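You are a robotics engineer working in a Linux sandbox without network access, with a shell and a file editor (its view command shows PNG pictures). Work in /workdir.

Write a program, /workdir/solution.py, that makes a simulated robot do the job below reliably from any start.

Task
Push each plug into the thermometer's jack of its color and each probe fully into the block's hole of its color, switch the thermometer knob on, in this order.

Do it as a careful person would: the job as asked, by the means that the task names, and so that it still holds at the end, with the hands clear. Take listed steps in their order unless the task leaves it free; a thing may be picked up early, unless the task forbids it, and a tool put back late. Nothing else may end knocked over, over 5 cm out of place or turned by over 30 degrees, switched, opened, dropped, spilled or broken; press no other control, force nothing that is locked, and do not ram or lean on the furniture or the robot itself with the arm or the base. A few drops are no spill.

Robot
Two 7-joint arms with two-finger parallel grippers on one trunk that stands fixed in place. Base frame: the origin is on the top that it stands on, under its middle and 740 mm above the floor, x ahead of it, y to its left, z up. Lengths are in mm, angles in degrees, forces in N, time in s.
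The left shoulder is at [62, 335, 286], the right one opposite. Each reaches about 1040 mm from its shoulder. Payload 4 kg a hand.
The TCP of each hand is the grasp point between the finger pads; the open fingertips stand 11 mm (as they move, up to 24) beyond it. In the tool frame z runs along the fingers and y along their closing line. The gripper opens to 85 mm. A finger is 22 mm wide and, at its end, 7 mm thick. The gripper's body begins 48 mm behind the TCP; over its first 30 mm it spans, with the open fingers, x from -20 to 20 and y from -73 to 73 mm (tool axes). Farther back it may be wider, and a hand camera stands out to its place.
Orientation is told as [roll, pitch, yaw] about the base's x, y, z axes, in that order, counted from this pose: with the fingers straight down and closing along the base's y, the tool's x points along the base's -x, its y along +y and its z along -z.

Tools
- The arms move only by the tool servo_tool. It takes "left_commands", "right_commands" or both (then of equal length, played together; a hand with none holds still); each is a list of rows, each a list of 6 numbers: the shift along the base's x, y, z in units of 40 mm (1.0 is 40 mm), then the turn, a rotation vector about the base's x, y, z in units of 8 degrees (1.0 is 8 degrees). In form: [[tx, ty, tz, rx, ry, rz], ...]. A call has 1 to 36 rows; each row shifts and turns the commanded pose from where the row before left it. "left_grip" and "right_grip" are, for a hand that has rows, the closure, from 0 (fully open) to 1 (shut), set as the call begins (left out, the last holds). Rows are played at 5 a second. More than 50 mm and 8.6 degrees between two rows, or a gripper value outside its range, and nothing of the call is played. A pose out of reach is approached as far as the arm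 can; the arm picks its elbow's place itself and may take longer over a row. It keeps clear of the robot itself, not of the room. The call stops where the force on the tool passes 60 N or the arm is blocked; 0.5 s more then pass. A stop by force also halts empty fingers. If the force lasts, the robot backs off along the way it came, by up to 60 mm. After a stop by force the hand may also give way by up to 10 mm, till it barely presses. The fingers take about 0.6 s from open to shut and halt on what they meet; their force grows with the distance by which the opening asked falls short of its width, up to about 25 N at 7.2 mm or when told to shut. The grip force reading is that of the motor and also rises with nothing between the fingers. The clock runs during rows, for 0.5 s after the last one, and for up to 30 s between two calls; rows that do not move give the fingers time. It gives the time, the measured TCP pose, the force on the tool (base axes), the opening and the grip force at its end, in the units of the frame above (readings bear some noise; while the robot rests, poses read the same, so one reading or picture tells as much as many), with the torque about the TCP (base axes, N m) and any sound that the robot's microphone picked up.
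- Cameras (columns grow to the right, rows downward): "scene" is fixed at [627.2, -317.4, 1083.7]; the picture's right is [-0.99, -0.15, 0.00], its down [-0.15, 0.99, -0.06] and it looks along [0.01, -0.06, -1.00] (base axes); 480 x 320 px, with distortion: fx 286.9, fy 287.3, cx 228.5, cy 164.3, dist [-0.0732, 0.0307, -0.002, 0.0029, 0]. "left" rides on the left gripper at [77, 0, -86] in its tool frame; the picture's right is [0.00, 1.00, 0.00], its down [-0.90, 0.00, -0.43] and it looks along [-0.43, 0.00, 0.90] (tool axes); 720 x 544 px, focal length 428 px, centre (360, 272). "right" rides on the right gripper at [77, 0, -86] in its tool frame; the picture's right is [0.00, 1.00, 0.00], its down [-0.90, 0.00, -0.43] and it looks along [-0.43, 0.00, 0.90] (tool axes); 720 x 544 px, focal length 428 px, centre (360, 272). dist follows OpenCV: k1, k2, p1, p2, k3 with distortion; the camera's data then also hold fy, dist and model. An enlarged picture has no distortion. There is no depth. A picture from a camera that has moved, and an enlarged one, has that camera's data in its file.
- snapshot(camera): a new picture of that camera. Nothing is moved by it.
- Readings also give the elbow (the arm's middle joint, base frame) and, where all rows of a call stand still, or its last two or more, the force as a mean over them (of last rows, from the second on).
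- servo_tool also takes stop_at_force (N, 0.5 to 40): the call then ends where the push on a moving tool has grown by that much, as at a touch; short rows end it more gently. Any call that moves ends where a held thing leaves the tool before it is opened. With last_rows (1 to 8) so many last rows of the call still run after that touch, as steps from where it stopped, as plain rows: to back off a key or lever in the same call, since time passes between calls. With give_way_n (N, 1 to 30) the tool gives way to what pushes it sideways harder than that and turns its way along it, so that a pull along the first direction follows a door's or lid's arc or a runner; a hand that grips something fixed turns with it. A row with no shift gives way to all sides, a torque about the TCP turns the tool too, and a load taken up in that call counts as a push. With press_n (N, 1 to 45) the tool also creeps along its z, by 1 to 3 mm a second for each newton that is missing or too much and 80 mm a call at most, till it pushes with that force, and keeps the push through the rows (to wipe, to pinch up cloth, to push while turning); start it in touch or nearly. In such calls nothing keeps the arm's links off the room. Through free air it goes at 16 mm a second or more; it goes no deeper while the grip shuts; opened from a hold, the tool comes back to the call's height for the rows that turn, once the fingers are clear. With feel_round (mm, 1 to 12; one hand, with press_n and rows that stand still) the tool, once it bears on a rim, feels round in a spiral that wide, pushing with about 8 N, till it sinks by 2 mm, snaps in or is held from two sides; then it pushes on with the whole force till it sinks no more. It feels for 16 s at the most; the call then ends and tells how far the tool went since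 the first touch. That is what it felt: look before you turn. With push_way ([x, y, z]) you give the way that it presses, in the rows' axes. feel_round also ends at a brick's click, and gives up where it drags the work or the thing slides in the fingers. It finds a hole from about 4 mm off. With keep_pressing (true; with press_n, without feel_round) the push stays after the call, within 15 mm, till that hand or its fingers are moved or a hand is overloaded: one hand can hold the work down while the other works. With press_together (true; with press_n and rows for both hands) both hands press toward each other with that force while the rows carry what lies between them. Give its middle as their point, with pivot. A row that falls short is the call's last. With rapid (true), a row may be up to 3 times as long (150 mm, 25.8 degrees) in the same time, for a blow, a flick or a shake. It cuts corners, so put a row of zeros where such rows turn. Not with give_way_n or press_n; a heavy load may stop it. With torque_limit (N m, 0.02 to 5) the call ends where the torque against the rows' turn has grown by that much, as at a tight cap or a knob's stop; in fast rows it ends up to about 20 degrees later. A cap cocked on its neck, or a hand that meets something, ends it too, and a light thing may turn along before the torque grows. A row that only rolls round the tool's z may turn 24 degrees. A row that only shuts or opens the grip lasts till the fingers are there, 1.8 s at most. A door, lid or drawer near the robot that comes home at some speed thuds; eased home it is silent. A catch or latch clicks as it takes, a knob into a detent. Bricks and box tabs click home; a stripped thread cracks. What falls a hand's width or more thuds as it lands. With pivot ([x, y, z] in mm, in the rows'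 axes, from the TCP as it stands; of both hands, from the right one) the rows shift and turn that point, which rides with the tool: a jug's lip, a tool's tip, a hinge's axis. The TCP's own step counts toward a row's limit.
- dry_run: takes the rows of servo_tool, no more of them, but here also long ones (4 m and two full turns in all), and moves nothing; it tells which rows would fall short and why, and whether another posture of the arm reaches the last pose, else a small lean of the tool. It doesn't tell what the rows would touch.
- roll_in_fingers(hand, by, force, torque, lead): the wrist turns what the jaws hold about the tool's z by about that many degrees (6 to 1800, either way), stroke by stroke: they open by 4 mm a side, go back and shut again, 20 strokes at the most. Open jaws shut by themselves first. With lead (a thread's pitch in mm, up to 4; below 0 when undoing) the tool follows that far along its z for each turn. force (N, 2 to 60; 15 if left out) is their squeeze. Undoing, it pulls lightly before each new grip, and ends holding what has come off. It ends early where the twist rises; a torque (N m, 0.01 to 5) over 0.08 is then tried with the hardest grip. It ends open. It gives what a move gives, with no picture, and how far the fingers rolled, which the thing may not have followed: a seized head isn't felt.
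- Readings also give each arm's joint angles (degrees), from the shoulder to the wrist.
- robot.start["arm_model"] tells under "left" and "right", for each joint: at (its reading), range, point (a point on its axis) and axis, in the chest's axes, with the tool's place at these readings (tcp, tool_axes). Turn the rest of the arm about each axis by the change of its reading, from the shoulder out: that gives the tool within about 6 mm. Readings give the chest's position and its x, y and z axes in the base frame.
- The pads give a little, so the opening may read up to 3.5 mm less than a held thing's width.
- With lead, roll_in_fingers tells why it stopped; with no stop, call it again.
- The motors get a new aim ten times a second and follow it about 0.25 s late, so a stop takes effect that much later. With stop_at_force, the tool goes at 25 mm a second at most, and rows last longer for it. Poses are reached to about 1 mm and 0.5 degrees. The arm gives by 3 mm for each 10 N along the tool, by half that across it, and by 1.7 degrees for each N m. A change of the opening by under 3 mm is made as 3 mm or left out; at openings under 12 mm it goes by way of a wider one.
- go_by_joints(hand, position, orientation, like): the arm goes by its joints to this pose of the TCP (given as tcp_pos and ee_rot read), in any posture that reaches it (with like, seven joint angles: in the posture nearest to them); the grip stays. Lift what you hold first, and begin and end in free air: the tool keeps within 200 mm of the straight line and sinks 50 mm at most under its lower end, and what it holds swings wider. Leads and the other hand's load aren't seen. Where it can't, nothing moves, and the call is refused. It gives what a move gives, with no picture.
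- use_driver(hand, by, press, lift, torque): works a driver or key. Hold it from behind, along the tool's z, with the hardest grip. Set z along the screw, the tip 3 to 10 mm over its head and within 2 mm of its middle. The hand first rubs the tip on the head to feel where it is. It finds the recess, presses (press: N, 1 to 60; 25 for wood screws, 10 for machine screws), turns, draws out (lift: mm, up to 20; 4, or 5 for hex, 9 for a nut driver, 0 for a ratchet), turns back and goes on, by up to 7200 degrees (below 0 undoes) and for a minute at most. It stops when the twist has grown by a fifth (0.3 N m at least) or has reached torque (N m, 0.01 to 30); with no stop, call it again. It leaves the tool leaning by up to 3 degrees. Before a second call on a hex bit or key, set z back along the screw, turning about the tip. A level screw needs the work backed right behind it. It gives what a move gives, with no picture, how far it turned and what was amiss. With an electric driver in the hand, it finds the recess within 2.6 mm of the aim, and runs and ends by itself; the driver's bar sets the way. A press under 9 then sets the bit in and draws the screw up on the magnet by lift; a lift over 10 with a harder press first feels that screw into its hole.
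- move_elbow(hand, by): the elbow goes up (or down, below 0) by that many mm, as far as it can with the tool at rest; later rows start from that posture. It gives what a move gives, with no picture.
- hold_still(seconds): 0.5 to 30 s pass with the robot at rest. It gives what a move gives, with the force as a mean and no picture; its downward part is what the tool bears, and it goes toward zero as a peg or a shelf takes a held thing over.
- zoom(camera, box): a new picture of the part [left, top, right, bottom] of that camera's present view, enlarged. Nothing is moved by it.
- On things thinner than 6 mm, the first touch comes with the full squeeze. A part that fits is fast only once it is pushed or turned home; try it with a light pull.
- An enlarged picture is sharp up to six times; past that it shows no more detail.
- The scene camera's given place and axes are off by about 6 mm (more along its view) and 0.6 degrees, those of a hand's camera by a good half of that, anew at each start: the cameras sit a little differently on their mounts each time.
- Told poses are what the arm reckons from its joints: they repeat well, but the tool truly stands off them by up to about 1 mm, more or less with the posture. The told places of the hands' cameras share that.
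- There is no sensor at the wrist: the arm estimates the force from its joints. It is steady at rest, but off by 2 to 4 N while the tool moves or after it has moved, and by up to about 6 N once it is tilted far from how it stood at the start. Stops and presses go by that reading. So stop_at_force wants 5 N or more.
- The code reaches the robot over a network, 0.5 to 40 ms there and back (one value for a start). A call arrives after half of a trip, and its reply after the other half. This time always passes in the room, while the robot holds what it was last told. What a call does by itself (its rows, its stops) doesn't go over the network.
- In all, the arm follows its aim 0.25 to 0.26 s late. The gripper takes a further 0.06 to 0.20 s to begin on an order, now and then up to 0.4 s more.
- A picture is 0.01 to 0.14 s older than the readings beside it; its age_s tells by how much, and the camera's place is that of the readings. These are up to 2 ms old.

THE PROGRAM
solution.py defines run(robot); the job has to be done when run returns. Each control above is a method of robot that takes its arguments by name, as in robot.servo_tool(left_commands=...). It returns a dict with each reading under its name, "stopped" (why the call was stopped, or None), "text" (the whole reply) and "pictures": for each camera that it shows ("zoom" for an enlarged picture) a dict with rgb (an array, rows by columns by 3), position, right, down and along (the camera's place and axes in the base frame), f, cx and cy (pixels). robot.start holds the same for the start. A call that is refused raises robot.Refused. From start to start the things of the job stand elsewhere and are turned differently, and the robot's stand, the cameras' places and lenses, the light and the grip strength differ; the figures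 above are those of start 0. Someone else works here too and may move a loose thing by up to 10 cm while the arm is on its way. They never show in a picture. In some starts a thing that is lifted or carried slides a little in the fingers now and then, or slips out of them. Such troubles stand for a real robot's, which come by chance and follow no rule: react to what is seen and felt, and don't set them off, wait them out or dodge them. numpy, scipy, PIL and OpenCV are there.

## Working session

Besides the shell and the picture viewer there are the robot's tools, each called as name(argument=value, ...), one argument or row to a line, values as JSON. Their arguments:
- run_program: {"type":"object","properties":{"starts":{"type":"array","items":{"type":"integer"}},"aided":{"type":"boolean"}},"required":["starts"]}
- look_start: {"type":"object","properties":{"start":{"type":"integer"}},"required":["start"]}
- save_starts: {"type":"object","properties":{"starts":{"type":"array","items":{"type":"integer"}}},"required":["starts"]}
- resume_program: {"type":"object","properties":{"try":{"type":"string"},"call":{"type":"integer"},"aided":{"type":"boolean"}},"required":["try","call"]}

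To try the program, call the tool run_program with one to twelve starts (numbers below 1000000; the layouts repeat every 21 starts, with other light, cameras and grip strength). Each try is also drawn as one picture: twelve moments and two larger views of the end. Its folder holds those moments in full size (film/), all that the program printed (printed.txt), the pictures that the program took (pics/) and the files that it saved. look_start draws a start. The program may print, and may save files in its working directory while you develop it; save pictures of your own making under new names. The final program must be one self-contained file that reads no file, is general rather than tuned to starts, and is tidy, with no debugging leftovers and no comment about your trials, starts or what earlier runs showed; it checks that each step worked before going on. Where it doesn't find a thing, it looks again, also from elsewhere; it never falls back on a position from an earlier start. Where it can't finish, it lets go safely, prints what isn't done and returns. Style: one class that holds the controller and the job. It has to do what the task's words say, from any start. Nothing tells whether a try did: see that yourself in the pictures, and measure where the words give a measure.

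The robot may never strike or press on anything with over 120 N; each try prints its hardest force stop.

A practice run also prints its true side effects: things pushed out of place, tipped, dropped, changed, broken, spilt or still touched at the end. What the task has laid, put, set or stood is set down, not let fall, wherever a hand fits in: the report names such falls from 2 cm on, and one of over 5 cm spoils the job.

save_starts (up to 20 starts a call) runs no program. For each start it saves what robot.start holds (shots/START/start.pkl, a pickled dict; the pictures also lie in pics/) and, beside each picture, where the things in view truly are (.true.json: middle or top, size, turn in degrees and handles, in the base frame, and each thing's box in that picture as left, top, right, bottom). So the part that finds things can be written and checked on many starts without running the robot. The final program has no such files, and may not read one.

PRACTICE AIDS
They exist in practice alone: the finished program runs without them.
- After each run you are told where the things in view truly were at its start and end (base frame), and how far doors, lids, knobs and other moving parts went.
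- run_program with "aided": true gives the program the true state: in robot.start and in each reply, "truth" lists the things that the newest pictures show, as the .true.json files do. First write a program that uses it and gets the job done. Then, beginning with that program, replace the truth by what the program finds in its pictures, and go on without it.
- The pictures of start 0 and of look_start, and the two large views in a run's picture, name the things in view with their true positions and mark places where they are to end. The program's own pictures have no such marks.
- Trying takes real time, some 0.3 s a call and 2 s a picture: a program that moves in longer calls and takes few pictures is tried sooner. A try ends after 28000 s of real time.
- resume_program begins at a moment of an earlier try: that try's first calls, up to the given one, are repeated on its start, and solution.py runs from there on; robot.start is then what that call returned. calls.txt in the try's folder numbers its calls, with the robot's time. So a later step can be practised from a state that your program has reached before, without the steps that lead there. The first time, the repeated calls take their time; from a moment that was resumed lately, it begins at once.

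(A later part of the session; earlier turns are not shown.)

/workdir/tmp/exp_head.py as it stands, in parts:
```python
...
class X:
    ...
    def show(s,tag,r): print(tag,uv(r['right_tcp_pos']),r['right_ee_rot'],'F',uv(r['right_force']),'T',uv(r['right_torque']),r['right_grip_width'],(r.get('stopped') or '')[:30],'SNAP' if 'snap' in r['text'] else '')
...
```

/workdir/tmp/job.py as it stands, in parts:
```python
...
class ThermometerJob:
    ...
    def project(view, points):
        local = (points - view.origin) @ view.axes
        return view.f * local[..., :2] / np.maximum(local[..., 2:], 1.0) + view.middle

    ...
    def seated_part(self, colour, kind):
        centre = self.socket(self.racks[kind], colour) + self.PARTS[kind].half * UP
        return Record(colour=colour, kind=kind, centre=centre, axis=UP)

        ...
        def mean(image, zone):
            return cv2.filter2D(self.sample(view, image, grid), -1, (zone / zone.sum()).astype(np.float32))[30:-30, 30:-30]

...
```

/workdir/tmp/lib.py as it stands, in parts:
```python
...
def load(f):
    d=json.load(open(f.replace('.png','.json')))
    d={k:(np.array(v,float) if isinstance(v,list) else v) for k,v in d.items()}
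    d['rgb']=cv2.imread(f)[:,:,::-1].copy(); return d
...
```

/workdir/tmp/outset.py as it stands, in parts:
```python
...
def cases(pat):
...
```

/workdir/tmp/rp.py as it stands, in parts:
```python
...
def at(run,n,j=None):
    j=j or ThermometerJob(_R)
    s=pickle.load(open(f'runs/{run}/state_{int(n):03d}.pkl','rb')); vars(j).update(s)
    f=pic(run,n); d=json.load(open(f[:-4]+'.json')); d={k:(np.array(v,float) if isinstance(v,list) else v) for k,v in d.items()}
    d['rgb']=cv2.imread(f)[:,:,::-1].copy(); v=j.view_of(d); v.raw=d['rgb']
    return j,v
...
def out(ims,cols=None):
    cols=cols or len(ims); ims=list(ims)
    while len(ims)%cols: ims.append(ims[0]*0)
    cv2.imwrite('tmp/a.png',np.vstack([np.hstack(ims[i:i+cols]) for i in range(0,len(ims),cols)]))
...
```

```bash
cd /workdir && cp -r src tmp/src_019 && cat tmp/ev.py tmp/lg.py tmp/pv.py; grep -n '!!' runs/019_*/log.txt | cut -c1-140
```

```text
# ev.py run a b: event lines only
import sys,re
L=open(f'runs/{sys.argv[1]}/log.txt').read().split('\n'); a,b=int(sys.argv[2]),int(sys.argv[3]); n=0; o=[]
for l in L:
    m=re.match(r' +#(\d+)',l)
    if m: n=int(m[1])
    if a<=n<=b:
        l=re.sub(r' +',' ',l)
        if 'heard' in l: o.append('%d %s'%(n,l.split('heard: ')[1]))
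        if re.match(r'> (install|pick|lay_down|tow|switch|clear|pull)|!!|< (inspect|fit_held|enter|standing|find_knob)',l):
            l=re.sub(r'<view \d+>|cost -1|^[<>] |c=|[()]','',l); o.append(('\n' if l.startswith('install') else '')+'%d %s'%(n,l))
        if len(sys.argv)>4 and l.startswith(' truth'): o.append(l[l.index('tilt'):])
print(' | '.join(o))
# lg.py run a b [w]: log between calls a and b
import sys,re
L=open(f'runs/{sys.argv[1]}/log.txt').read().split('\n'); a,b=int(sys.argv[2]),int(sys.argv[3]); n=0; w=int(sys.argv[4]) if len(sys.argv)>4 else 130
for l in L:
    m=re.match(r' +#(\d+)',l)
    if m: n=int(m[1])
    if a<=n<=b:
        l=re.sub(r'stopped in row \d+ \(right hand\)','STOP',re.sub(r' q \[[^\]]*\]| servo| push_wa=\[0, 0, -1\]|command=| t=\d+| right','',l))
        print(re.sub(r' +',' ',l.replace('the force on the tool changed by as much as was asked; the','touch'))[:w])
# pv.py run scale cols n1 n2 ... [crop=x0,y0,x1,y1]: montage of my pictures by my call number
import sys,glob,cv2,numpy as np,os
def pic(run,n):
    st=sorted(glob.glob(f'runs/{run}/state_*.pkl'),key=lambda s:int(s.split('_')[-1][:-4]))
    ps=sorted([p for p in glob.glob(f'runs/{run}/pics/*_right.png') if not os.path.basename(p).startswith('000_')],key=lambda s:int(os.path.basename(s).split('_')[0]))
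    k=max(i for i,s in enumerate(st) if int(s.split('_')[-1][:-4])<=int(n)); return ps[k-len(st)]
if __name__=='__main__':
    a=sys.argv[1:]; crop=[x for x in a if x.startswith('crop=')]; a=[x for x in a if x not in crop]
    run,scale,cols=a[0],float(a[1]),int(a[2]); ims=[]
    if os.path.exists('tmp/a.png'): os.remove('tmp/a.png')
    for n in a[3:]:
        if ':' in n: run,n=n.split(':')
        im=cv2.imread(pic(run,n))
        if crop: x0,y0,x1,y1=map(int,crop[0][5:].split(',')); im=im[y0:y1,x0:x1]
        im=cv2.resize((255*(im/255.)**0.8).astype(np.uint8),None,fx=scale,fy=scale,interpolation=cv2.INTER_AREA if scale<1 else cv2.INTER_CUBIC)
        cv2.putText(im,f'{run[4:]}:{n}',(3,12),0,0.45,(0,255,255),1); ims.append(im)
    while len(ims)%cols: ims.append(ims[0]*0)
    cv2.imwrite('tmp/a.png',np.vstack([np.hstack(ims[i:i+cols]) for i in range(0,len(ims),cols)]))
runs/019_start1/log.txt:528:!! seat the hand cannot come to its socket
runs/019_start1/log.txt:558:!! hover the hand does not get where it is sent
runs/019_start1/log.txt:797:!! hover the hand does not get where it is sent
runs/019_start1/log.txt:822:!! hover the hand does not get where it is sent
runs/019_start1/log.txt:847:!! hover the hand does not get where it is sent
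runs/019_start1/log.txt:872:!! hover the hand does not get where it is sent
runs/019_start10/log.txt:594:!! hover the hand does not get where it is sent
runs/019_start10/log.txt:619:!! hover the hand does not get where it is sent
runs/019_start10/log.txt:1104:!! pick the fingers did not close on it alone
runs/019_start10/log.txt:1154:!! hover the hand does not get where it is sent
runs/019_start10/log.txt:1179:!! hover the hand does not get where it is sent
runs/019_start10/log.txt:1204:!! hover the hand does not get where it is sent
runs/019_start12/log.txt:705:!! seat it slipped from the fingers
runs/019_start12/log.txt:765:!! inspect it is not to be seen
runs/019_start12/log.txt:828:!! touch_top its tip does not meet the socket
runs/019_start12/log.txt:845:!! lay_down the hand does not get where it is sent
runs/019_start2/log.txt:765:!! draw_out it slipped from the fingers
runs/019_start2/log.txt:815:!! inspect it is not to be seen
runs/019_start2/log.txt:1043:!! tow there is no way to grip it
runs/019_start2/log.txt:1062:!! tow there is no way to grip it
runs/019_start2/log.txt:1081:!! tow there is no way to grip it
runs/019_start2/log.txt:1100:!! tow there is no way to grip it
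runs/019_start3/log.txt:460:!! seat the hand does not get where it is sent
runs/019_start3/log.txt:696:!! seat the hand cannot come to its socket
runs/019_start3/log.txt:1272:!! switch_on the hand does not get where it is sent
runs/019_start4/log.txt:707:!! seat the hand cannot come to its socket
runs/019_start4/log.txt:709:!! lay_down there is no free spot to lay it down
runs/019_start6/log.txt:503:!! seat the hand cannot come to its socket
runs/019_start6/log.txt:506:!! lay_down it slipped from the fingers
runs/019_start7/log.txt:516:!! seat the hand does not get where it is sent
runs/019_start7/log.txt:1054:!! seat it does not go home
runs/019_start7/log.txt:1232:!! draw_out it slipped from the fingers
runs/019_start7/log.txt:1329:!! seat it does not sit well in the fingers
runs/019_start7/log.txt:1346:!! lay_down the hand does not get where it is sent
runs/019_start8/log.txt:602:!! seat the hand does not get where it is sent
runs/019_start8/log.txt:605:!! lay_down it slipped from the fingers
runs/019_start9/log.txt:486:!! seat the hand does not get where it is sent
```

View /workdir/runs/019_start6/film.png

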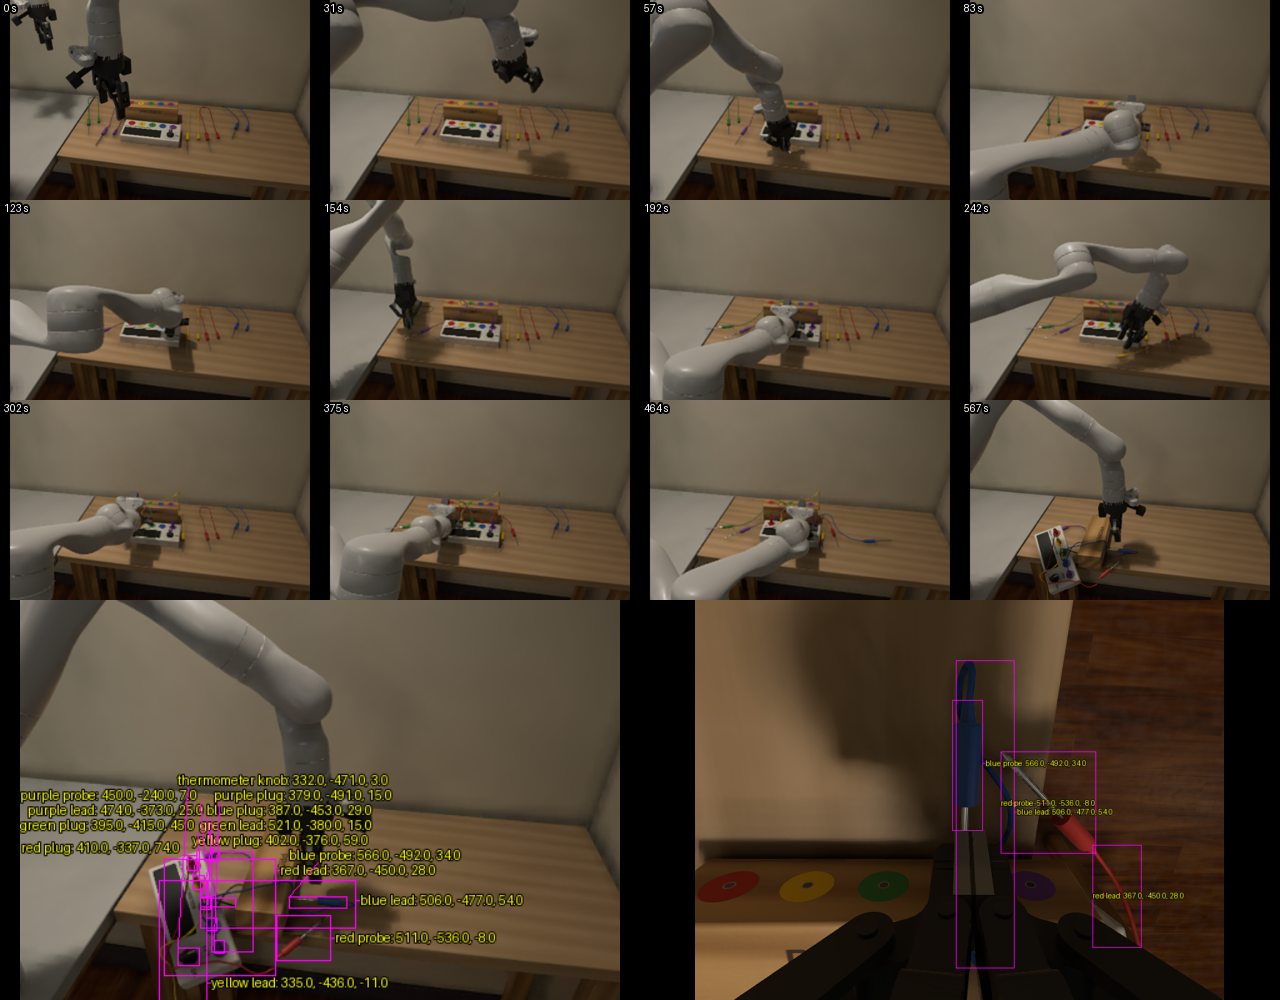

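```bash
cd /workdir && python3 tmp/lg.py 019_start6 296 333 150; python3 tmp/pv.py 019_start6 0.55 3 309 321 323 329 331 333
```

```text
 #296 24 [744.4 123.3 238.1] F [ 2. -0.1 -1.2] w 13.7 
 #297 snapshot
 #298 11 [742.1 262.3 206.4] F [ 1.5 -0.9 -1.7] w 13.7 
 #299 snapshot
< find_hole [734.1 285. 80. ]
< fit_held <blue probe c=[740.8 282.8 192.8] hd=36 sl=89 m=18.25>
 truth [741. 281.4 163. ] hd 259.0 tilt 1 err [-0.6 1.1 -0.2]
< cord_near False
 #300 1 [728.5 263.3 194.9] F [ 2.5 -1.2 -1.5] w 13.7 
 #301 9 stop_at=6 [728.9 263.6 182.7] F [2.4 0.4 0.5] w 13.7 STOP: touch 
 #302 1 [728.8 263.5 187.6] F [ 1.7 -0.8 -0.9] w 13.7 
 touched err [12.8 0.3 18.2]
 #303 2 [734.8 264.3 186.7] F [ 2.2 -0.5 -0.5] w 13.7 
 #304 5 stop_at=6 [734.7 264.2 173.7] F [ 1.6 -0.1 -0.8] w 13.7 
< enter True
 #305 14 stop_at=12 [734.5 264.6 141.9] F [ 2.5 -0.2 -7.1] w 13.7 STOP: touch
 #306 6 press_n=15.5 [735.6 265.8 130.6] F [-0.2 -4. 7.3] w 13.7 
 #307 6 press_n=15.5 [735.4 264.6 115.7] F [ 1.8 -1.5 5.9] w 13.7 
 #308 6 press_n=15.5 [735.4 264.7 114.1] F [ 0.6 -4.1 14. ] w 13.7 heard: snap
 #309 6 press_n=4 [735.3 265. 115.7] F [ 1.2 -1.5 6.4] w 13.7 
 #310 3 grip=0.68 [735.4 264.9 115.7] F [ 1.5 -0.5 -0.6] w 27.4 
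 #311 1 [734.2 263.7 120.9] F [ 2.3 0.1 -1.2] w 27.4 
 #312 3 [736.2 226.1 146.4] F [ 2. -0.4 0.1] w 27.4 
 #313 snapshot
 #314 5 [740. 165.3 156.9] F [ 3. -1.1 -2.1] w 27.4 
 #315 snapshot
< standing_out 3.00
 #316 4 [738.9 226.6 151.8] F [ 1.3 -1.4 -0.7] w 27.4 
 #317 4 [734.9 265.1 115.3] F [ 0.9 -0.2 -1.3] w 27.4 
 #318 4 grip=1.0 [735. 265. 115.4] F [ 1. -0.3 -1.3] w 13.7 
> draw_out ([734.1 285. 80. ])
 #319 6 press_n=4 [735.1 264.9 115.2] F [ 0.2 -1.5 3.5] w 13.7 
 #320 4 give_wa=4 [734.8 264.7 130.4] F [ 1.4 -0.3 -9.8] w 13.7 
 #321 4 give_wa=4 [735. 263.9 151.8] F [ 2.1 -1.4 -10.7] w 13.7 
 #322 4 give_wa=4 [735.5 264.3 171.7] F [ 2.3 -0.8 -10.1] w 13.7 
 #323 4 give_wa=4 [735.5 264.1 191.6] F [ 2.1 -1.1 -9.2] w 13.7 
 #324 4 give_wa=4 [734.7 264.6 211.1] F [ 1.6 -1. -10.8] w 13.7 
 #325 10 [744. 120.1 237.5] F [ 1.7 -0.1 -9.4] w 13.3 
 #326 snapshot
 #327 6 [747.9 69.9 263.4] F [ 1.9 0.1 -9. ] w 13.3 
 #328 snapshot
 #329 14 [741.7 260.6 206.8] F [ 2.1 -0.4 -7.2] w 13.3 
 #330 snapshot
< find_hole None
< fit_held <blue probe c=[740.8 275.6 193.2] hd=94 sl=64 m=144.55>
 truth [741.8 270.8 165. ] hd 263.0 tilt 15 err [-0.1 -8.4 1.3]
 #331 7 [742.9 260.5 199.7] F [ 2.5 -0.4 -9.1] w 13.3 
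 #332 snapshot
< find_hole None
< fit_held <blue probe c=[741. 275.9 193.2] hd=82 sl=79 m=190.03>
 truth [742.5 282.8 166. ] hd 261.0 tilt 1 err [ -2.3 -12.6 -2.3]
!! seat the hand cannot come to its socket
> lay_down ()
 #333 25 [752.1 54.9 99.4] F [-0.3 -0.8 -0.5] w 0.0 STOP: the held thing left the tool; the commanded pose is now th heard: pop
!! lay_down it slipped from the fingers
Traceback (most recent call last):
 File "solution.py", line 1255, in install_all
 self.install(name)
 ~~~~~~~~~~~~^^^^^^
 File "solution.py", line 1366, in g
 try: r=f(self,*a,**k)
 ~^^^^^^^^^^^^^
 File "solution.py", line 1236, in install
 return self.seat()
 ~~~~~~~~~^^
 File "solution.py", line 1366, in g
 try: r=f(self,*a,**k)
 ~^^^^^^^^^^^^^
 File "solution.py", line 1220, in seat
 hole, self.snapped, unloaded = self.aim(brushing), False, self.force
 ~~~~~~~~^^^^^^^^^^
 File "solution.py", line 1106, in aim
 back = self.approach_side(hole)
 File "solution.py", line 1060, in approach_side
 raise self.Setback("the hand cannot come to its socket")
<run_path>.ThermometerJob.Setback: the hand cannot come to its socket

During handling of the above exception, another exception occurred:

Traceback (most recent call last):
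 File "solution.py", line 1393, in run
 try: ThermometerJob(_Robot(robot)).run()
 ~~~~~~~~~~~~~~~~~~~~~~~~~~~~~~~~~^^
 File "solution.py", line 1399, in _run
 _run0(self); self.look_at(self.table_point(0,230),330,10)
 ~~~~~^^^^^^
 File "solution.py", line 1321, in run
 self.install_all([(colour, "probe") for colour in reversed(order)])
 ~~~~~~~~~~~~~~~~^^^^^^^^^^^^^^^^^^^^^^^^^^^^^^^^^^^^^^^^^^^^^^^^^^^
 File "solution.py", line 1258, in install_all
 self.recover()
 ~~~~~~~~~~~~^^
 File "solution.py", line 1246, in recover
 self.lay_down()
 ~~~~~~~~~~~~~^^
 File "solution.py", line 1366, in g
 try: r=f(self,*a,**k)
 ~^^^^^^^^^^^^^
 File "solution.py", line 1013, in lay_down
 self.travel(above, self.CARRY_HEIGHT[part.kind])
 ~~~~~~~~~~~^^^^^^^^^^^^^^^^^^^^^^^^^^^^^^^^^^^^^
 File "solution.py", line 682, in travel
 self.check_hold()
 ~~~~~~~~~~~~~~~^^
 File "solution.py", line 717, in check_hold
 raise self.Setback("it slipped from the fingers")
<run_path>.ThermometerJob.Setback: it slipped from the fingers
```

View /workdir/tmp/a.png

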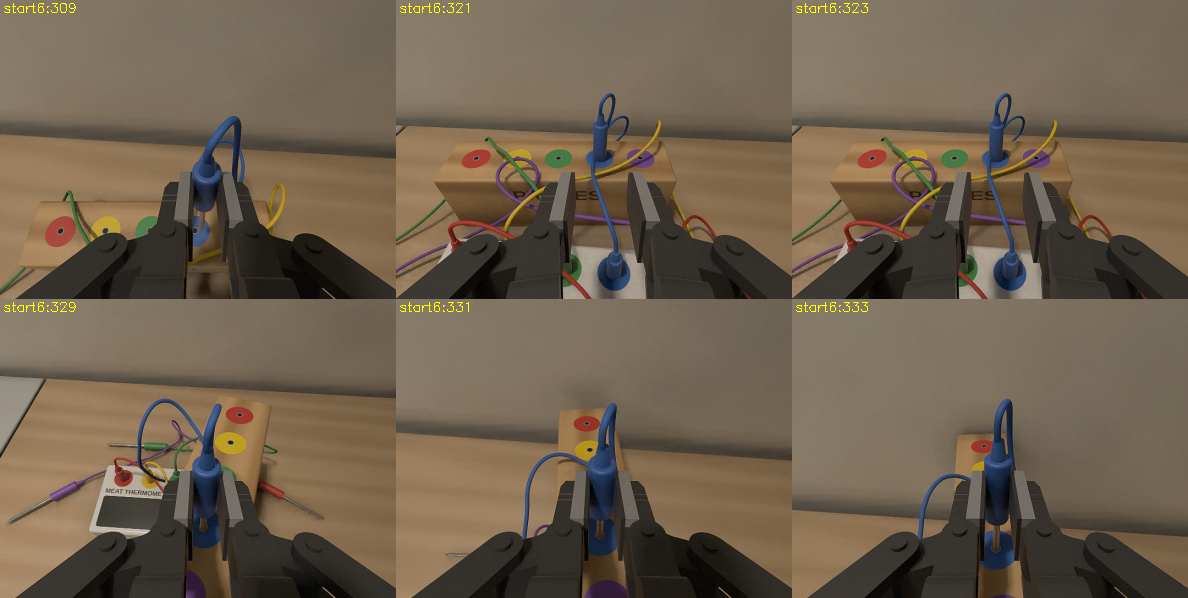

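```bash
cd /workdir && cat tmp/outset.py; cat tmp/bl.py; cat tmp/rp.py | head -40; python3 - <<'E'
import pickle
s=pickle.load(open('runs/019_start6/state_315.pkl','rb'))
print(s['truth']['blue probe']); print(s['truth'].keys()); print(s['truth']['blue lead'])
E
```

```text
from rp import *
def cases(pat):
    for run in sorted(glob.glob(f'runs/{pat}')):
        L=open(run+'/log.txt').read().split('\n'); run=run[5:]
        for i,l in enumerate(L):
            m=re.match(r'< fit_held <(\w+) (\w+)',l)
            if m: col,kind=m[1],m[2]
            m=re.match(r' +#(\d+) snap',l)
            if m: n=int(m[1])
            if l.startswith('< standing_out') and 'press_n' not in L[i-2]:
                t=pickle.load(open(f'runs/{run}/state_{n:03d}.pkl','rb'))['truth'][col+' '+kind]['centre'][2]-(46 if kind=='plug' else 70)
                yield run,n,col,kind,t,l.split()[-1]
if __name__=='__main__':
    ims=[]
    for run,n,col,kind,t,o in cases('016_*'):
        if o=='None' and t==0 or o!='None' and abs(float(o)-t)>0.99:
            j,v=at(run,n); seen=j.update_racks(v); p=j.seated_part(col,kind); p.centre=p.centre+t*UP
            x,y=j.project(v,p.centre).astype(int); im=show(j,v,[p],(x-55,max(y-80,0),x+55,max(y-80,0)+150),2)
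            c=j.project(v,j.socket(j.racks[kind],col)+14*j.heading(np.arange(0,360,10)))
            for a in c: cv2.circle(im,tuple(((a+.5-(x-55,max(y-80,0)))*2).astype(int)),1,(255,255,0),-1)
            cv2.putText(im,f'{run[9:]}:{n} {t} {o} {kind in seen}',(3,12),0,0.45,(0,255,255),1); ims.append(im)
    out(ims,6)
# bl.py run...: block/thermometer crop of the first sweep view before each probe install
from rp import *
import sys
def top(run,n,z=70,s=0.8):
    j,v=at(run,n)
    uu,vv=np.meshgrid(np.arange(530,880,1/s),np.arange(410,90,-1/s))
    P=uu[...,None]*U+vv[...,None]*V+z*UP
    im=j.sample(v,(255*(v.raw[:,:,::-1]/255.)**0.75).astype(np.uint8),P)
    cv2.putText(im,f'{run[9:]}:{n}',(3,12),0,0.45,(0,255,255),1); return im
ims=[]
for run in sys.argv[1:]:
    L=open(f'runs/{run}/log.txt').read().split('\n'); seen=set(); row=[]
    for i,l in enumerate(L):
        if l.startswith('> install') and 'probe' in l and l not in seen:
            seen.add(l); m=[re.match(r' +#(\d+) snap',k) for k in L[i+1:i+12]]; m=[k for k in m if k]
            row.append(top(run,m[0][1]))
    if row: ims+=row+[row[0]*0]*(5-len(row))
out(ims,5)
import sys,pickle,json,glob,re; sys.path.insert(0,'/workdir/tmp')
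from job import *
from pv import pic
np.set_printoptions(precision=1,suppress=True,linewidth=200)
U=np.array([1,-1,0])/2**.5;V=np.array([1,1,0])/2**.5
def uv(p): p=np.asarray(p,float); return np.array([p@U,p@V,p[2]])
def xy(u,v,z): return U*u+V*v+UP*z
class _R: start=pickle.load(open('/workdir/shots/0/start.pkl','rb'))
def at(run,n,j=None):
    j=j or ThermometerJob(_R)
    s=pickle.load(open(f'runs/{run}/state_{int(n):03d}.pkl','rb')); vars(j).update(s)
    f=pic(run,n); d=json.load(open(f[:-4]+'.json')); d={k:(np.array(v,float) if isinstance(v,list) else v) for k,v in d.items()}
    d['rgb']=cv2.imread(f)[:,:,::-1].copy(); v=j.view_of(d); v.raw=d['rgb']
    return j,v
def fmt(x): return '<%s %s %s hd=%.0f sl=%.1f m=%.2f>'%(x.colour,x.kind,uv(x.centre),ThermometerJob.wrap(ThermometerJob.bearing(x.axis)+45),np.degrees(np.arcsin(np.clip(x.axis[2],-1,1))),getattr(x,'misfit',0))
def tru(j,colour,kind):
    t=j.truth.get(colour+' '+kind); return t and 'truth %s hd=%.0f tilt=%s'%(uv(t['centre']),t['yaw']+135,t.get('tilt'))
def mid(p): return uv(p.centre-p.axis*(2 if p.kind=='plug' else 30))
BGR=dict(red=(0,0,255),yellow=(0,255,255),green=(0,255,0),blue=(255,120,0),purple=(255,0,200))
def show(j,v,parts=(),box=None,scale=1,mask=False):
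    im=(255*(v.raw[:,:,::-1]/255.)**0.8).astype(np.uint8)
    if mask: im=np.clip(sum(v.masks[k][...,None]*np.array(BGR[k]) for k in BGR)+(1-v.open[...,None])*60,0,255).astype(np.uint8)
    x0,y0,x1,y1=box or (0,0,720,544)
    im=cv2.resize(im[y0:y1,x0:x1],None,fx=scale,fy=scale,interpolation=cv2.INTER_CUBIC)
    rays=(v.rays[y0:y1,x0:x1]@v.axes.T).reshape(-1,3)
    for p in parts:
        for pin in(False,True):
            d=cv2.resize(j.outside(v.origin,rays,p,pin).reshape(y1-y0,x1-x0),im.shape[1::-1])
            cv2.drawContours(im,cv2.findContours((d<0).astype(np.uint8),cv2.RETR_LIST,cv2.CHAIN_APPROX_NONE)[0],-1,(255,255,0) if pin else (255,255,255),1)
    return im
def out(ims,cols=None):
    cols=cols or len(ims); ims=list(ims)
    while len(ims)%cols: ims.append(ims[0]*0)
    cv2.imwrite('tmp/a.png',np.vstack([np.hstack(ims[i:i+cols]) for i in range(0,len(ims),cols)]))
def picks(run):
    L=open(f'runs/{run}/log.txt').read().split('\n')
    for i,l in enumerate(L):
        m=re.match(r'> pick \(<(\w+) (\w+).*<view (\d+)>,<grip (\S+) (\S+) (\S+)',l)
        if m:
            n=[re.match(r' +#(\d+) snap',k) for k in L[i+1:i+8]]; n=[k for k in n if k]
{'name': 'blue probe', 'centre': [720.0, -319.0, 73.0], 'size': [14.0, 14.0, 120.0], 'yaw': 126.0, 'tilt': 0, 'foot_top_z': [13.0, 133.0]}
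dict_keys(['red lead', 'red plug', 'red probe', 'yellow lead', 'yellow plug', 'yellow probe', 'green lead', 'green plug', 'green probe', 'blue lead', 'blue plug', 'blue probe', 'purple lead', 'purple plug', 'purple probe', 'thermometer knob'])
{'name': 'blue lead', 'centre': [734.0, -316.0, 91.0], 'corners': [[666.0, -397.0, 70.0], [799.0, -286.0, 68.0], [799.0, -286.0, 64.0], [666.0, -397.0, 70.0]], 'top_z': 150.0}
```

```bash
cd /workdir && cat > tmp/pin.py <<'E'
from outset import *
import sys
ims=[]; err={'plug':[],'probe':[]}
for run,n,col,kind,t,o in cases(sys.argv[1]):
    if o!='None': err[kind].append((t,float(o)-t))
    else: print(run,n,col,kind,t,o)
    if kind=='probe' and 0.9<t<8:
        j,v=at(run,n); p=j.seated_part(col,kind)
        x,y=j.project(v,p.centre).astype(int); im=show(j,v,[],(x-65,max(y-90,0),x+65,max(y-90,0)+160),1.5)
        cv2.putText(im,f'{run[9:]}:{n} {t} {o}',(3,12),0,0.45,(0,255,255),1); ims.append(im)
for k,e in err.items():
    e=np.array(e); print(k,len(e)); 
    for t in np.unique(e[:,0]): x=e[e[:,0]==t,1]; print('  true',t,'n',len(x),'err',x.min(),round(x.mean(),2),x.max())
out(ims,7)
E
python3 tmp/pin.py '019_*'
```

```text
plug 82
  true 0.0 n 82 err 0.0 1.45 3.0
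probe 62
  true 0.0 n 37 err -2.0 -0.05 1.0
  true 1.0 n 2 err -1.0 -0.25 0.5
  true 2.0 n 3 err -0.5 -0.17 0.0
  true 3.0 n 12 err -1.0 -0.25 2.0
  true 4.0 n 7 err -1.0 -0.14 0.5
  true 33.0 n 1 err -1.0 -1.0 -1.0
```

View /workdir/tmp/a.png

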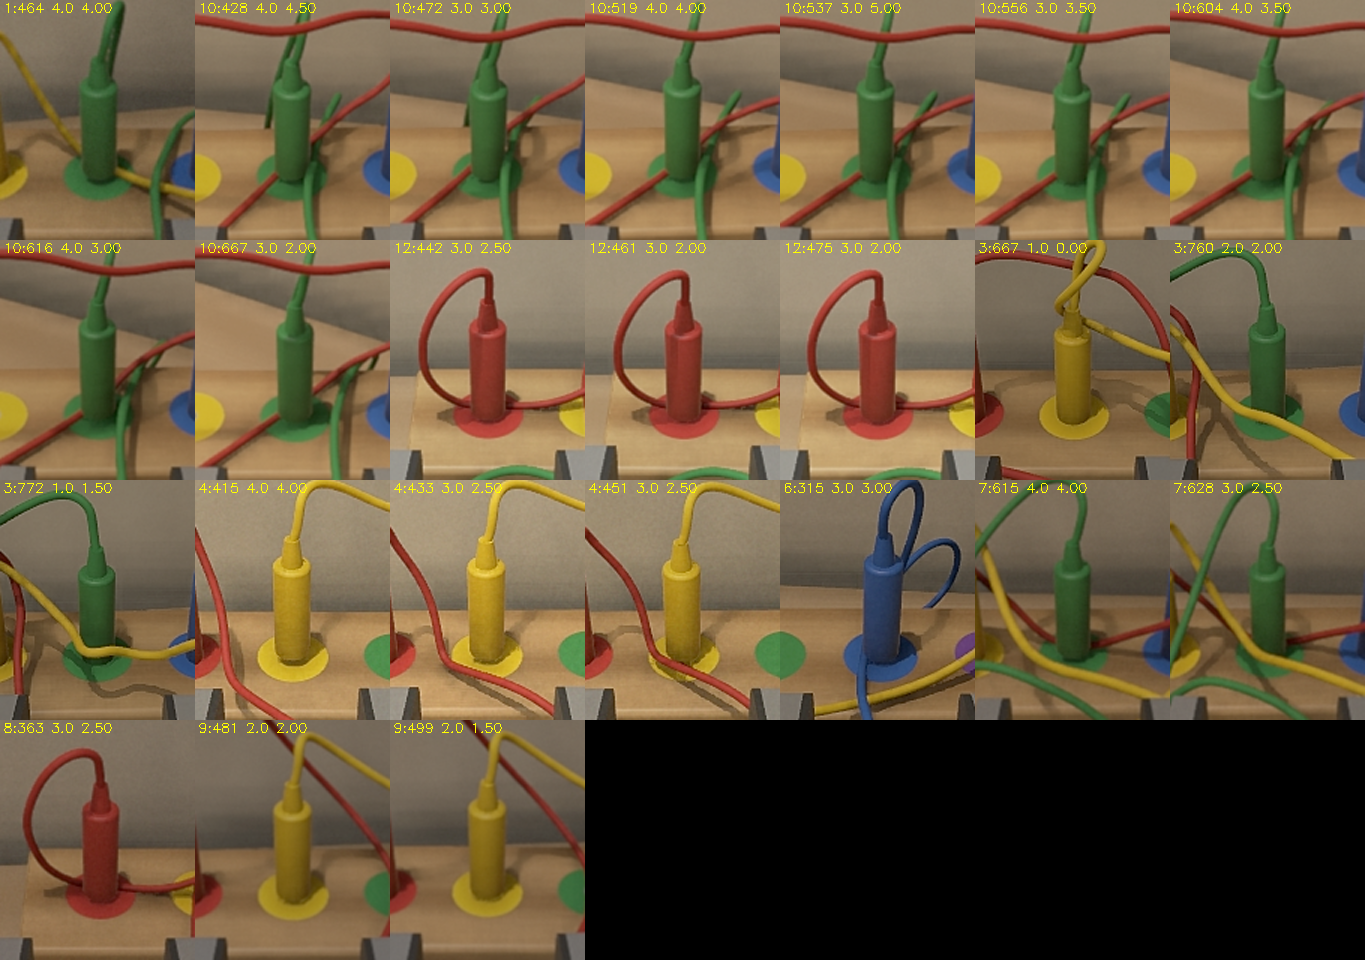

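```bash
cd /workdir && python3 tmp/bl.py 019_start10 019_start7 019_start1 019_start3
```

```text
(no output)
```

View /workdir/tmp/a.png

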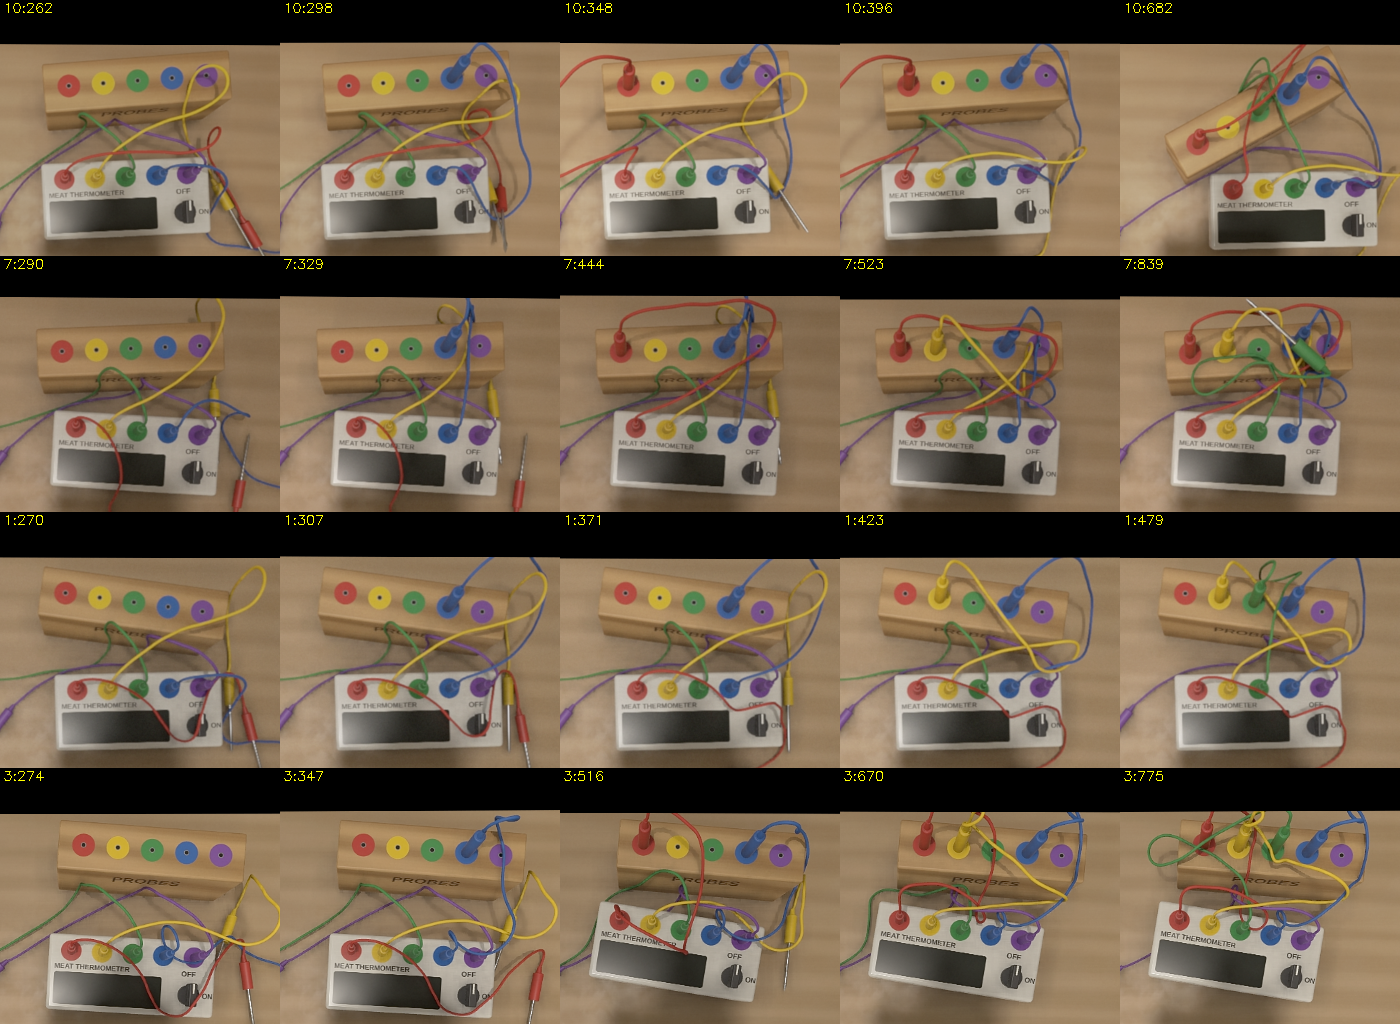

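```bash
cd /workdir && echo S4; python3 tmp/lg.py 019_start4 397 452 105 | grep -v snapshot | awk 'NR<=60'; echo S9; python3 tmp/lg.py 019_start9 462 500 105 | grep -E 'press|stand|enter|stop'
```

```text
S4
 #397 2 [644.9 293.4 169.1] F [ 1.1 0.9 -0.9] w 13.5 
 #398 5 stop_at=6 [645.1 293.1 157.3] F [ 0.1 2.3 -0.2] w 13.5 
< enter True
 #399 14 stop_at=12 [644.8 294.2 105.2] F [0.6 1.9 5.5] w 13.5 
 #400 6 press_n=15.1 [645.1 294.5 99.3] F [ 0. -0.5 10.8] w 13.5 
 #401 6 press_n=15.1 [644.9 294.6 99.4] F [ 0.3 -1.4 15. ] w 13.5 
 #402 6 press_n=15.1 [644.9 294.7 99.8] F [-1.3 -2. 14.9] w 13.5 
 #403 7 press_n=15.1 [645.2 294.2 99.3] F [-0.5 1.7 14.6] w 13.5 
 #404 7 press_n=15.1 [644.5 294.2 99.1] F [ 1. 3.2 15.3] w 13.5 
 #405 7 press_n=15.1 [644.7 293.9 98.6] F [ 1.5 1.5 15.1] w 13.5 
 #406 7 press_n=15.1 [644.7 293.7 98.1] F [ 1.8 3.5 14.2] w 13.5 
 #407 8 press_n=15.1 [644.3 294.7 98.7] F [ 0.4 0.4 15.1] w 13.5 
 #408 6 press_n=4 [644.3 294.9 99. ] F [2. 3.2 5.9] w 13.5 
< standing_out 3.00
 #410 3 grip=0.68 [644.4 294.7 99.1] F [ 1.1 3.1 -0.1] w 27.3 
 #411 1 [642.1 293.8 106.3] F [ 1.2 -0.1 -1.1] w 27.3 
 #412 3 [642.5 252.9 124.3] F [ 1. 1.4 -0.6] w 27.3 
 #414 5 [645. 195.4 157.6] F [ 0.8 1.1 -2.6] w 27.3 
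< standing_out 4.00
 #416 4 [643.6 253.3 126.4] F [-0.9 1.3 -0.9] w 27.3 
 #417 4 [644.1 295.1 101.2] F [-0.1 0.5 4.2] w 27.3 
 #418 4 grip=1.0 [643.9 295.6 101.4] F [-0.1 1.3 3.8] w 13.5 
 #419 6 press_n=23.2 [644.2 296. 99.8] F [-1.6 -4.2 20.9] w 13.5 
 #420 6 press_n=23.2 [644. 296.1 99.8] F [-0.9 -2.3 22.8] w 13.5 
 #421 7 press_n=23.2 [644. 296.4 100.2] F [-0.9 -1.3 22.6] w 13.5 
 #422 7 press_n=23.2 [644.3 295.7 99.5] F [-0.3 1.7 23.2] w 13.5 
 #423 7 press_n=23.2 [643.7 295.8 99.6] F [ 0.1 1.5 23.1] w 13.5 
 #424 7 press_n=23.2 [644.3 295.6 99.2] F [-0.7 1.3 23.3] w 13.5 
 #425 7 press_n=23.2 [644.2 295.4 98.8] F [ 0.1 1.1 23. ] w 13.5 
 #426 8 press_n=23.2 [644. 295.9 99.2] F [-0.2 -0.4 23.3] w 13.5 
 #427 6 press_n=4 [644. 296. 100.2] F [1.3 4.5 7. ] w 13.5 
 #428 3 grip=0.68 [645.7 296. 101.1] F [1. 1.1 1.3] w 27.3 
 #429 1 [642.7 292.7 105.7] F [ 1.4 1.6 -0.6] w 27.3 
 #430 3 [642.5 251.4 123.5] F [ 0.1 2.9 -1.6] w 27.3 
 #432 5 [644.5 194.9 157.4] F [ 0.8 2.7 -1.8] w 27.3 
< standing_out 2.50
 #434 4 [644.1 254.8 124.7] F [1.2 1.2 0. ] w 27.3 
 #435 4 [644.2 296.3 98.6] F [ 1.9 -1.5 2. ] w 27.3 
 #436 4 grip=1.0 [643.9 295.9 98.9] F [1.2 0.1 2.5] w 13.5 
 #437 6 press_n=25.0 [643.8 295.9 98.7] F [-2.5 -7.2 22.8] w 13.5 
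 #438 6 press_n=25.0 [643.8 296.1 98.9] F [-2. -5.9 24.8] w 13.2 
 #439 7 press_n=25.0 [643.8 296.6 99.7] F [-1. -3.9 25.6] w 13.2 
 #440 7 press_n=25.0 [643.8 295.6 98.5] F [ 1.8 -0.1 23.9] w 13.5 
 #441 7 press_n=25.0 [643.3 295.6 98.4] F [ 3.3 -2.1 25.6] w 13.5 
 #442 7 press_n=25.0 [643.6 295.1 98. ] F [ 1.4 -0.6 24.6] w 13.5 
 #443 7 press_n=25.0 [643.8 295. 97.7] F [ 2.3 0.1 24.4] w 13.5 
 #444 8 press_n=25.0 [643.5 295.8 98.5] F [ 2.1 -3.3 25.8] w 13.5 
 #445 6 press_n=4 [643.7 296.1 99. ] F [4.3 2.5 7.3] w 13.5 
 #446 3 grip=0.68 [643.8 295.9 98.9] F [ 0.8 1.4 -0.8] w 27.3 
 #447 1 [640.3 294.7 105. ] F [ 2.2 1.6 -0.5] w 27.3 
 #448 3 [640.4 253.7 122.4] F [ 1.9 1.3 -0.4] w 27.3 
 #450 5 [644.5 195.2 158.6] F [ 1.6 2. -1.5] w 27.3 
< standing_out 2.50
 #452 4 [642.5 254.8 124.2] F [ 1.5 0.9 -1.9] w 27.3 
S9
 #462 5 stop_at=6 [658.5 279.9 158.2] F [-1.3 -0.4 -2. ] w 13.7 
< enter True
 #463 14 stop_at=12 [658.6 279.7 126.2] F [-1.7 1.1 -7.6] w 13.7 STOP: touch
 #464 6 press_n=14.8 [659. 280.8 116. ] F [-4.7 -3.7 7. ] w 13.7 
 #465 6 press_n=14.8 [658.7 279.6 102.4] F [-2.5 -2.9 6.5] w 13.7 
 #466 6 press_n=14.8 [658.5 279.7 98.9] F [-2.8 -4.7 12.6] w 13.7 
 #467 6 press_n=14.8 [658.5 279.7 99.2] F [-2.5 -2.4 14.9] w 13.7 
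 #468 7 press_n=14.8 [658.5 279.8 99.4] F [-2.5 -3.6 14.5] w 13.7 
 #469 7 press_n=14.8 [659. 279. 98.8] F [-3.8 2. 14.1] w 13.7 
 #470 7 press_n=14.8 [658.3 279. 98.9] F [-1.9 0.4 14.8] w 13.7 
 #471 7 press_n=14.8 [658.5 278.7 98.3] F [-1.8 -0.2 14.2] w 13.7 
 #472 7 press_n=14.8 [658.7 278.8 97.8] F [-2.6 1.7 14.3] w 13.7 
 #473 8 press_n=14.8 [658.6 279.4 98.7] F [-4.4 -2.2 15. ] w 13.7 
 #474 6 press_n=4 [658.6 279.4 99. ] F [-2.9 0.2 5.5] w 13.7 
< standing_out 0.00
< standing_out 2.00
 #485 6 press_n=18.8 [658.5 279.3 98.7] F [-5.1 -4.7 17.7] w 13.7 
 #486 6 press_n=18.8 [658.5 279.4 99. ] F [-4.4 -3.6 18.6] w 13.7 
 #487 6 press_n=18.8 [658.2 279.7 99.3] F [-3.6 -2.2 19.8] w 13.7 
 #488 7 press_n=18.8 [658.2 278.6 98.8] F [-0.5 4.3 18.1] w 13.1 
 #489 7 press_n=18.8 [657.8 278.7 98.9] F [-3.6 2. 18.5] w 13.7 
 #490 7 press_n=18.8 [658.2 278.7 98. ] F [-3.4 2.2 18.4] w 13.7 
 #491 6 press_n=18.8 [658.2 278.6 97.6] F [-0.5 2.2 19.2] w 13.7 
 #492 8 press_n=18.8 [658.2 279.2 98.5] F [-3. -0.9 19.1] w 13.7 
 #493 6 press_n=4 [658. 278.9 98.9] F [-2.1 2.7 6.1] w 13.1 
< standing_out 1.50
```

```bash
cd /workdir && for x in "1 315 372" "10 368 385" "9 300 330" "7 325 350" "3 274 310"; do set -- $x; echo "== $1"; python3 tmp/ev.py 019_start$1 $2 $3; done; python3 tmp/lg.py 019_start1 355 372 170
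```

```text
== 1
322 fit_held <red probe [618.3 299.8 193.7] hd=-6 sl=86 m=24.60> | 324 fit_held <red probe [618.2 299.4 193.4] hd=-123 sl=90 m=17.46> | 331 enter False | 338 fit_held <red probe [618.6 300.2 195.2] hd=125 sl=87 m=47.21> | 348 !! seat the hand cannot come to its socket | 348 lay_down  | 
352 install red,probe | 357 inspect <red probe [767.7 68. 7. ] hd=25 sl=-0 m=0.06>, | 368 !! hover the hand does not get where it is sent | 
368 install yellow,probe
== 10
377 !! hover the hand does not get where it is sent | 
377 install yellow,probe | 382 inspect <yellow probe [769. 66.9 7. ] hd=26 sl=-0 m=0.07>,
== 9
301 inspect <red probe [892.8 245.1 7. ] hd=-105 sl=0 m=0.05>, | 305 pick <red probe [892.9 245.1 7. ] hd=-105 sl=0 m=0.10>,<grip 33 0 7 r0 > | 321 !! seat the hand does not get where it is sent | 321 lay_down  | 
325 install red,probe
== 7
326 standing_out -0.50 | 
326 install red,probe | 331 inspect <red probe [861.2 109.9 7. ] hd=-98 sl=0 m=0.05>, | 334 pick <red probe [861. 110.2 7. ] hd=-98 sl=0 m=0.11>,<grip 33 0 7 r0 > | 349 !! seat the hand does not get where it is sent | 349 lay_down 
== 3
278 inspect <blue probe [1024.9 193.2 7. ] hd=-135 sl=0 m=0.06>, | 281 pick <blue probe [1025.2 193.3 7. ] hd=-135 sl=0 m=0.12>,<grip 38 0 7 r0 > | 296 !! seat the hand does not get where it is sent | 296 lay_down  | 
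300 install blue,probe | 308 inspect <blue probe [725.7 49.4 7. ] hd=-1 sl=-0 m=0.06>,
 #355 snapshot
loose (<red probe c=[767.8 68.7 7. ] hd=25 sl=-0 m=0.05>,<yellow probe c=[846.1 197.1 7. ] hd=90 sl=0 m=0.08>,<green probe c=[443. 214.8 7. ] hd=0 sl=0 m=0.06>,<purple pr
> inspect ((red,probe))
 #356 11 [767.7 -2.3 144.4] F [1.3 1.1 1.3] w 84.7 
 #357 snapshot
< inspect (<red probe c=[767.7 68. 7. ] hd=25 sl=-0 m=0.06>,<view 357>)
 truth [739.6 55.2 7. ] hd 205.0 tilt 90 err [ 0.9 0.1 -0. ]
< choose_grip <grip 28 0 7 r0 cost 4>
> hover (<red probe c=[767.7 68. 7. ] hd=25 sl=-0 m=0.06>,<view 357>,<grip 28 0 7 r0 cost 4>)
 #358 3 grip=0.47 [767.6 -2.3 144.6] F [1.2 1.1 1.2] w 44.8 
 #359 3 [768.5 -2.5 190.4] F [1.1 2.1 1.5] w 44.8 
 #360 go_by hand=right positio=[541.2, -544.4, 190.0] orienta=[-0.2000000000000003, 23.3, -134.9] like=[-60.54012436669749, 37.829093048576425, -38.57401942991716, 88.406
 #361 1 [767.2 -2. 189.9] F [0.6 0.2 0.2] w 44.8 
 #362 go_by hand=right positio=[541.3, -543.7, 190.0] orienta=[-0.29999999999999405, 23.40000000000001, -135.1] like=[-60.63148776126077, 37.85379234184123, -38.737663534
 #363 1 [767.1 -1.9 189.9] F [0.5 0.2 0.2] w 44.8 
 #364 go_by hand=right positio=[541.1, -543.9, 190.0] orienta=[-0.29999999999999405, 23.40000000000001, -135.1] like=[-60.670190547736595, 37.851511241959585, -38.7459639
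 #365 1 [767.1 -1.9 189.9] F [0.5 0.2 0.1] w 44.8 
 #366 go_by hand=right positio=[541.2, -543.8, 190.0] orienta=[-0.29999999999999405, 23.40000000000001, -135.1] like=[-60.65084098662042, 37.852650082948465, -38.74181646
 #367 1 [767.2 -2. 189.9] F [0.5 0.2 0.1] w 44.8 
 #368 go_by hand=right positio=[541.1, -543.8, 190.0] orienta=[-0.29999999999999405, 23.40000000000001, -135.1] like=[-60.66652171373787, 37.845440122868084, -38.75030273
!! hover the hand does not get where it is sent
> install ((yellow,probe))
 #369 3 grip=0.0 [767.2 -2. 189.9] F [0.5 0.2 0.1] w 84.7 
> sweep (((yellow,probe)))
 #370 10 [619.6 89.8 345.9] F [ 1.8 -0.1 0.5] w 84.7 
 #371 snapshot
loose (<red probe c=[767.9 68.5 7. ] hd=25 sl=-0 m=0.05>,<yellow probe c=[846.1 197. 7. ] hd=90 sl=0 m=0.09>,<green probe c=[442.7 214.8 7. ] hd=0 sl=0 m=0.05>,<purple pr
> inspect ((yellow,probe))
 #372 13 [846.1 126.2 145.3] F [ 1.6 0.8 -1.7] w 84.7 
```

```bash
cd /workdir && cat > tmp/snap.py <<'E'
import re,glob,sys
for run in sorted(glob.glob(f'runs/{sys.argv[1]}')):
    o=[];on=False
    for l in open(run+'/log.txt'):
        m=re.match(r'< fit_held <(\w+) (\w+)',l)
        if m: name=m[1][0]+('P' if m[2]=='probe' else 'j')
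        if l.startswith('< enter True'): on=True;k=0
        if on:
            f=re.search(r'F \[([^\]]*)\]',l)
            if 'press_n=4 ' in l: o.append(f'{name}:--'); on=False
            elif f:
                F=list(map(float,f[1].split()))
                if 'press_n' in l and F[2]>10: k+=1
                if 'snap' in l: o.append(f'{name}:{k}'); on=False
    print(run[5:],' '.join(o))
E
python3 tmp/snap.py '019_*'; python3 tmp/pv.py 019_start4 1.5 3 409 413 415 019_start9:475 479 481 crop=230,130,500,400
```

```text
019_start0 pj:5 gj:5 yj:4 rj:6 bj:4 bP:1 rP:1 yP:1 gP:0 pP:1
019_start1 pj:8 gj:5 yj:5 rj:5 bj:7 bP:1 yP:1 gP:-- pP:1
019_start10 pj:0 gj:5 yj:5 rj:4 bj:4 bP:0 rP:0 gP:1 gP:1 gP:-- gP:-- gP:-- pP:0
019_start12 pj:5 gj:5 yj:5 rj:4 bj:5 bP:1 rP:--
019_start17 pj:5 gj:4 yj:4 rj:4 bj:5 bP:0 rP:1 yP:1 gP:0 pP:1
019_start2 pj:3 gj:4 yj:5 rj:5 bj:4 bP:2 rP:0 yP:-- gP:0 pP:0
019_start3 pj:5 gj:4 yj:5 rj:5 bj:4 bP:5 rP:0 yP:0 gP:-- pP:--
019_start4 pj:5 gj:6 yj:5 rj:5 bj:2 bP:3 rP:1 yP:--
019_start6 pj:5 gj:5 yj:2 rj:0 bj:5 bP:1
019_start7 pj:4 gj:5 yj:5 rj:5 bj:4 bP:3 rP:1 yP:3 gP:-- gP:-- pP:3
019_start8 pj:5 gj:5 yj:5 rj:4 bj:3 bP:1 rP:2
019_start9 pj:4 gj:5 yj:5 rj:4 bj:5 bP:1 rP:0 yP:-- gP:4 pP:0
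```

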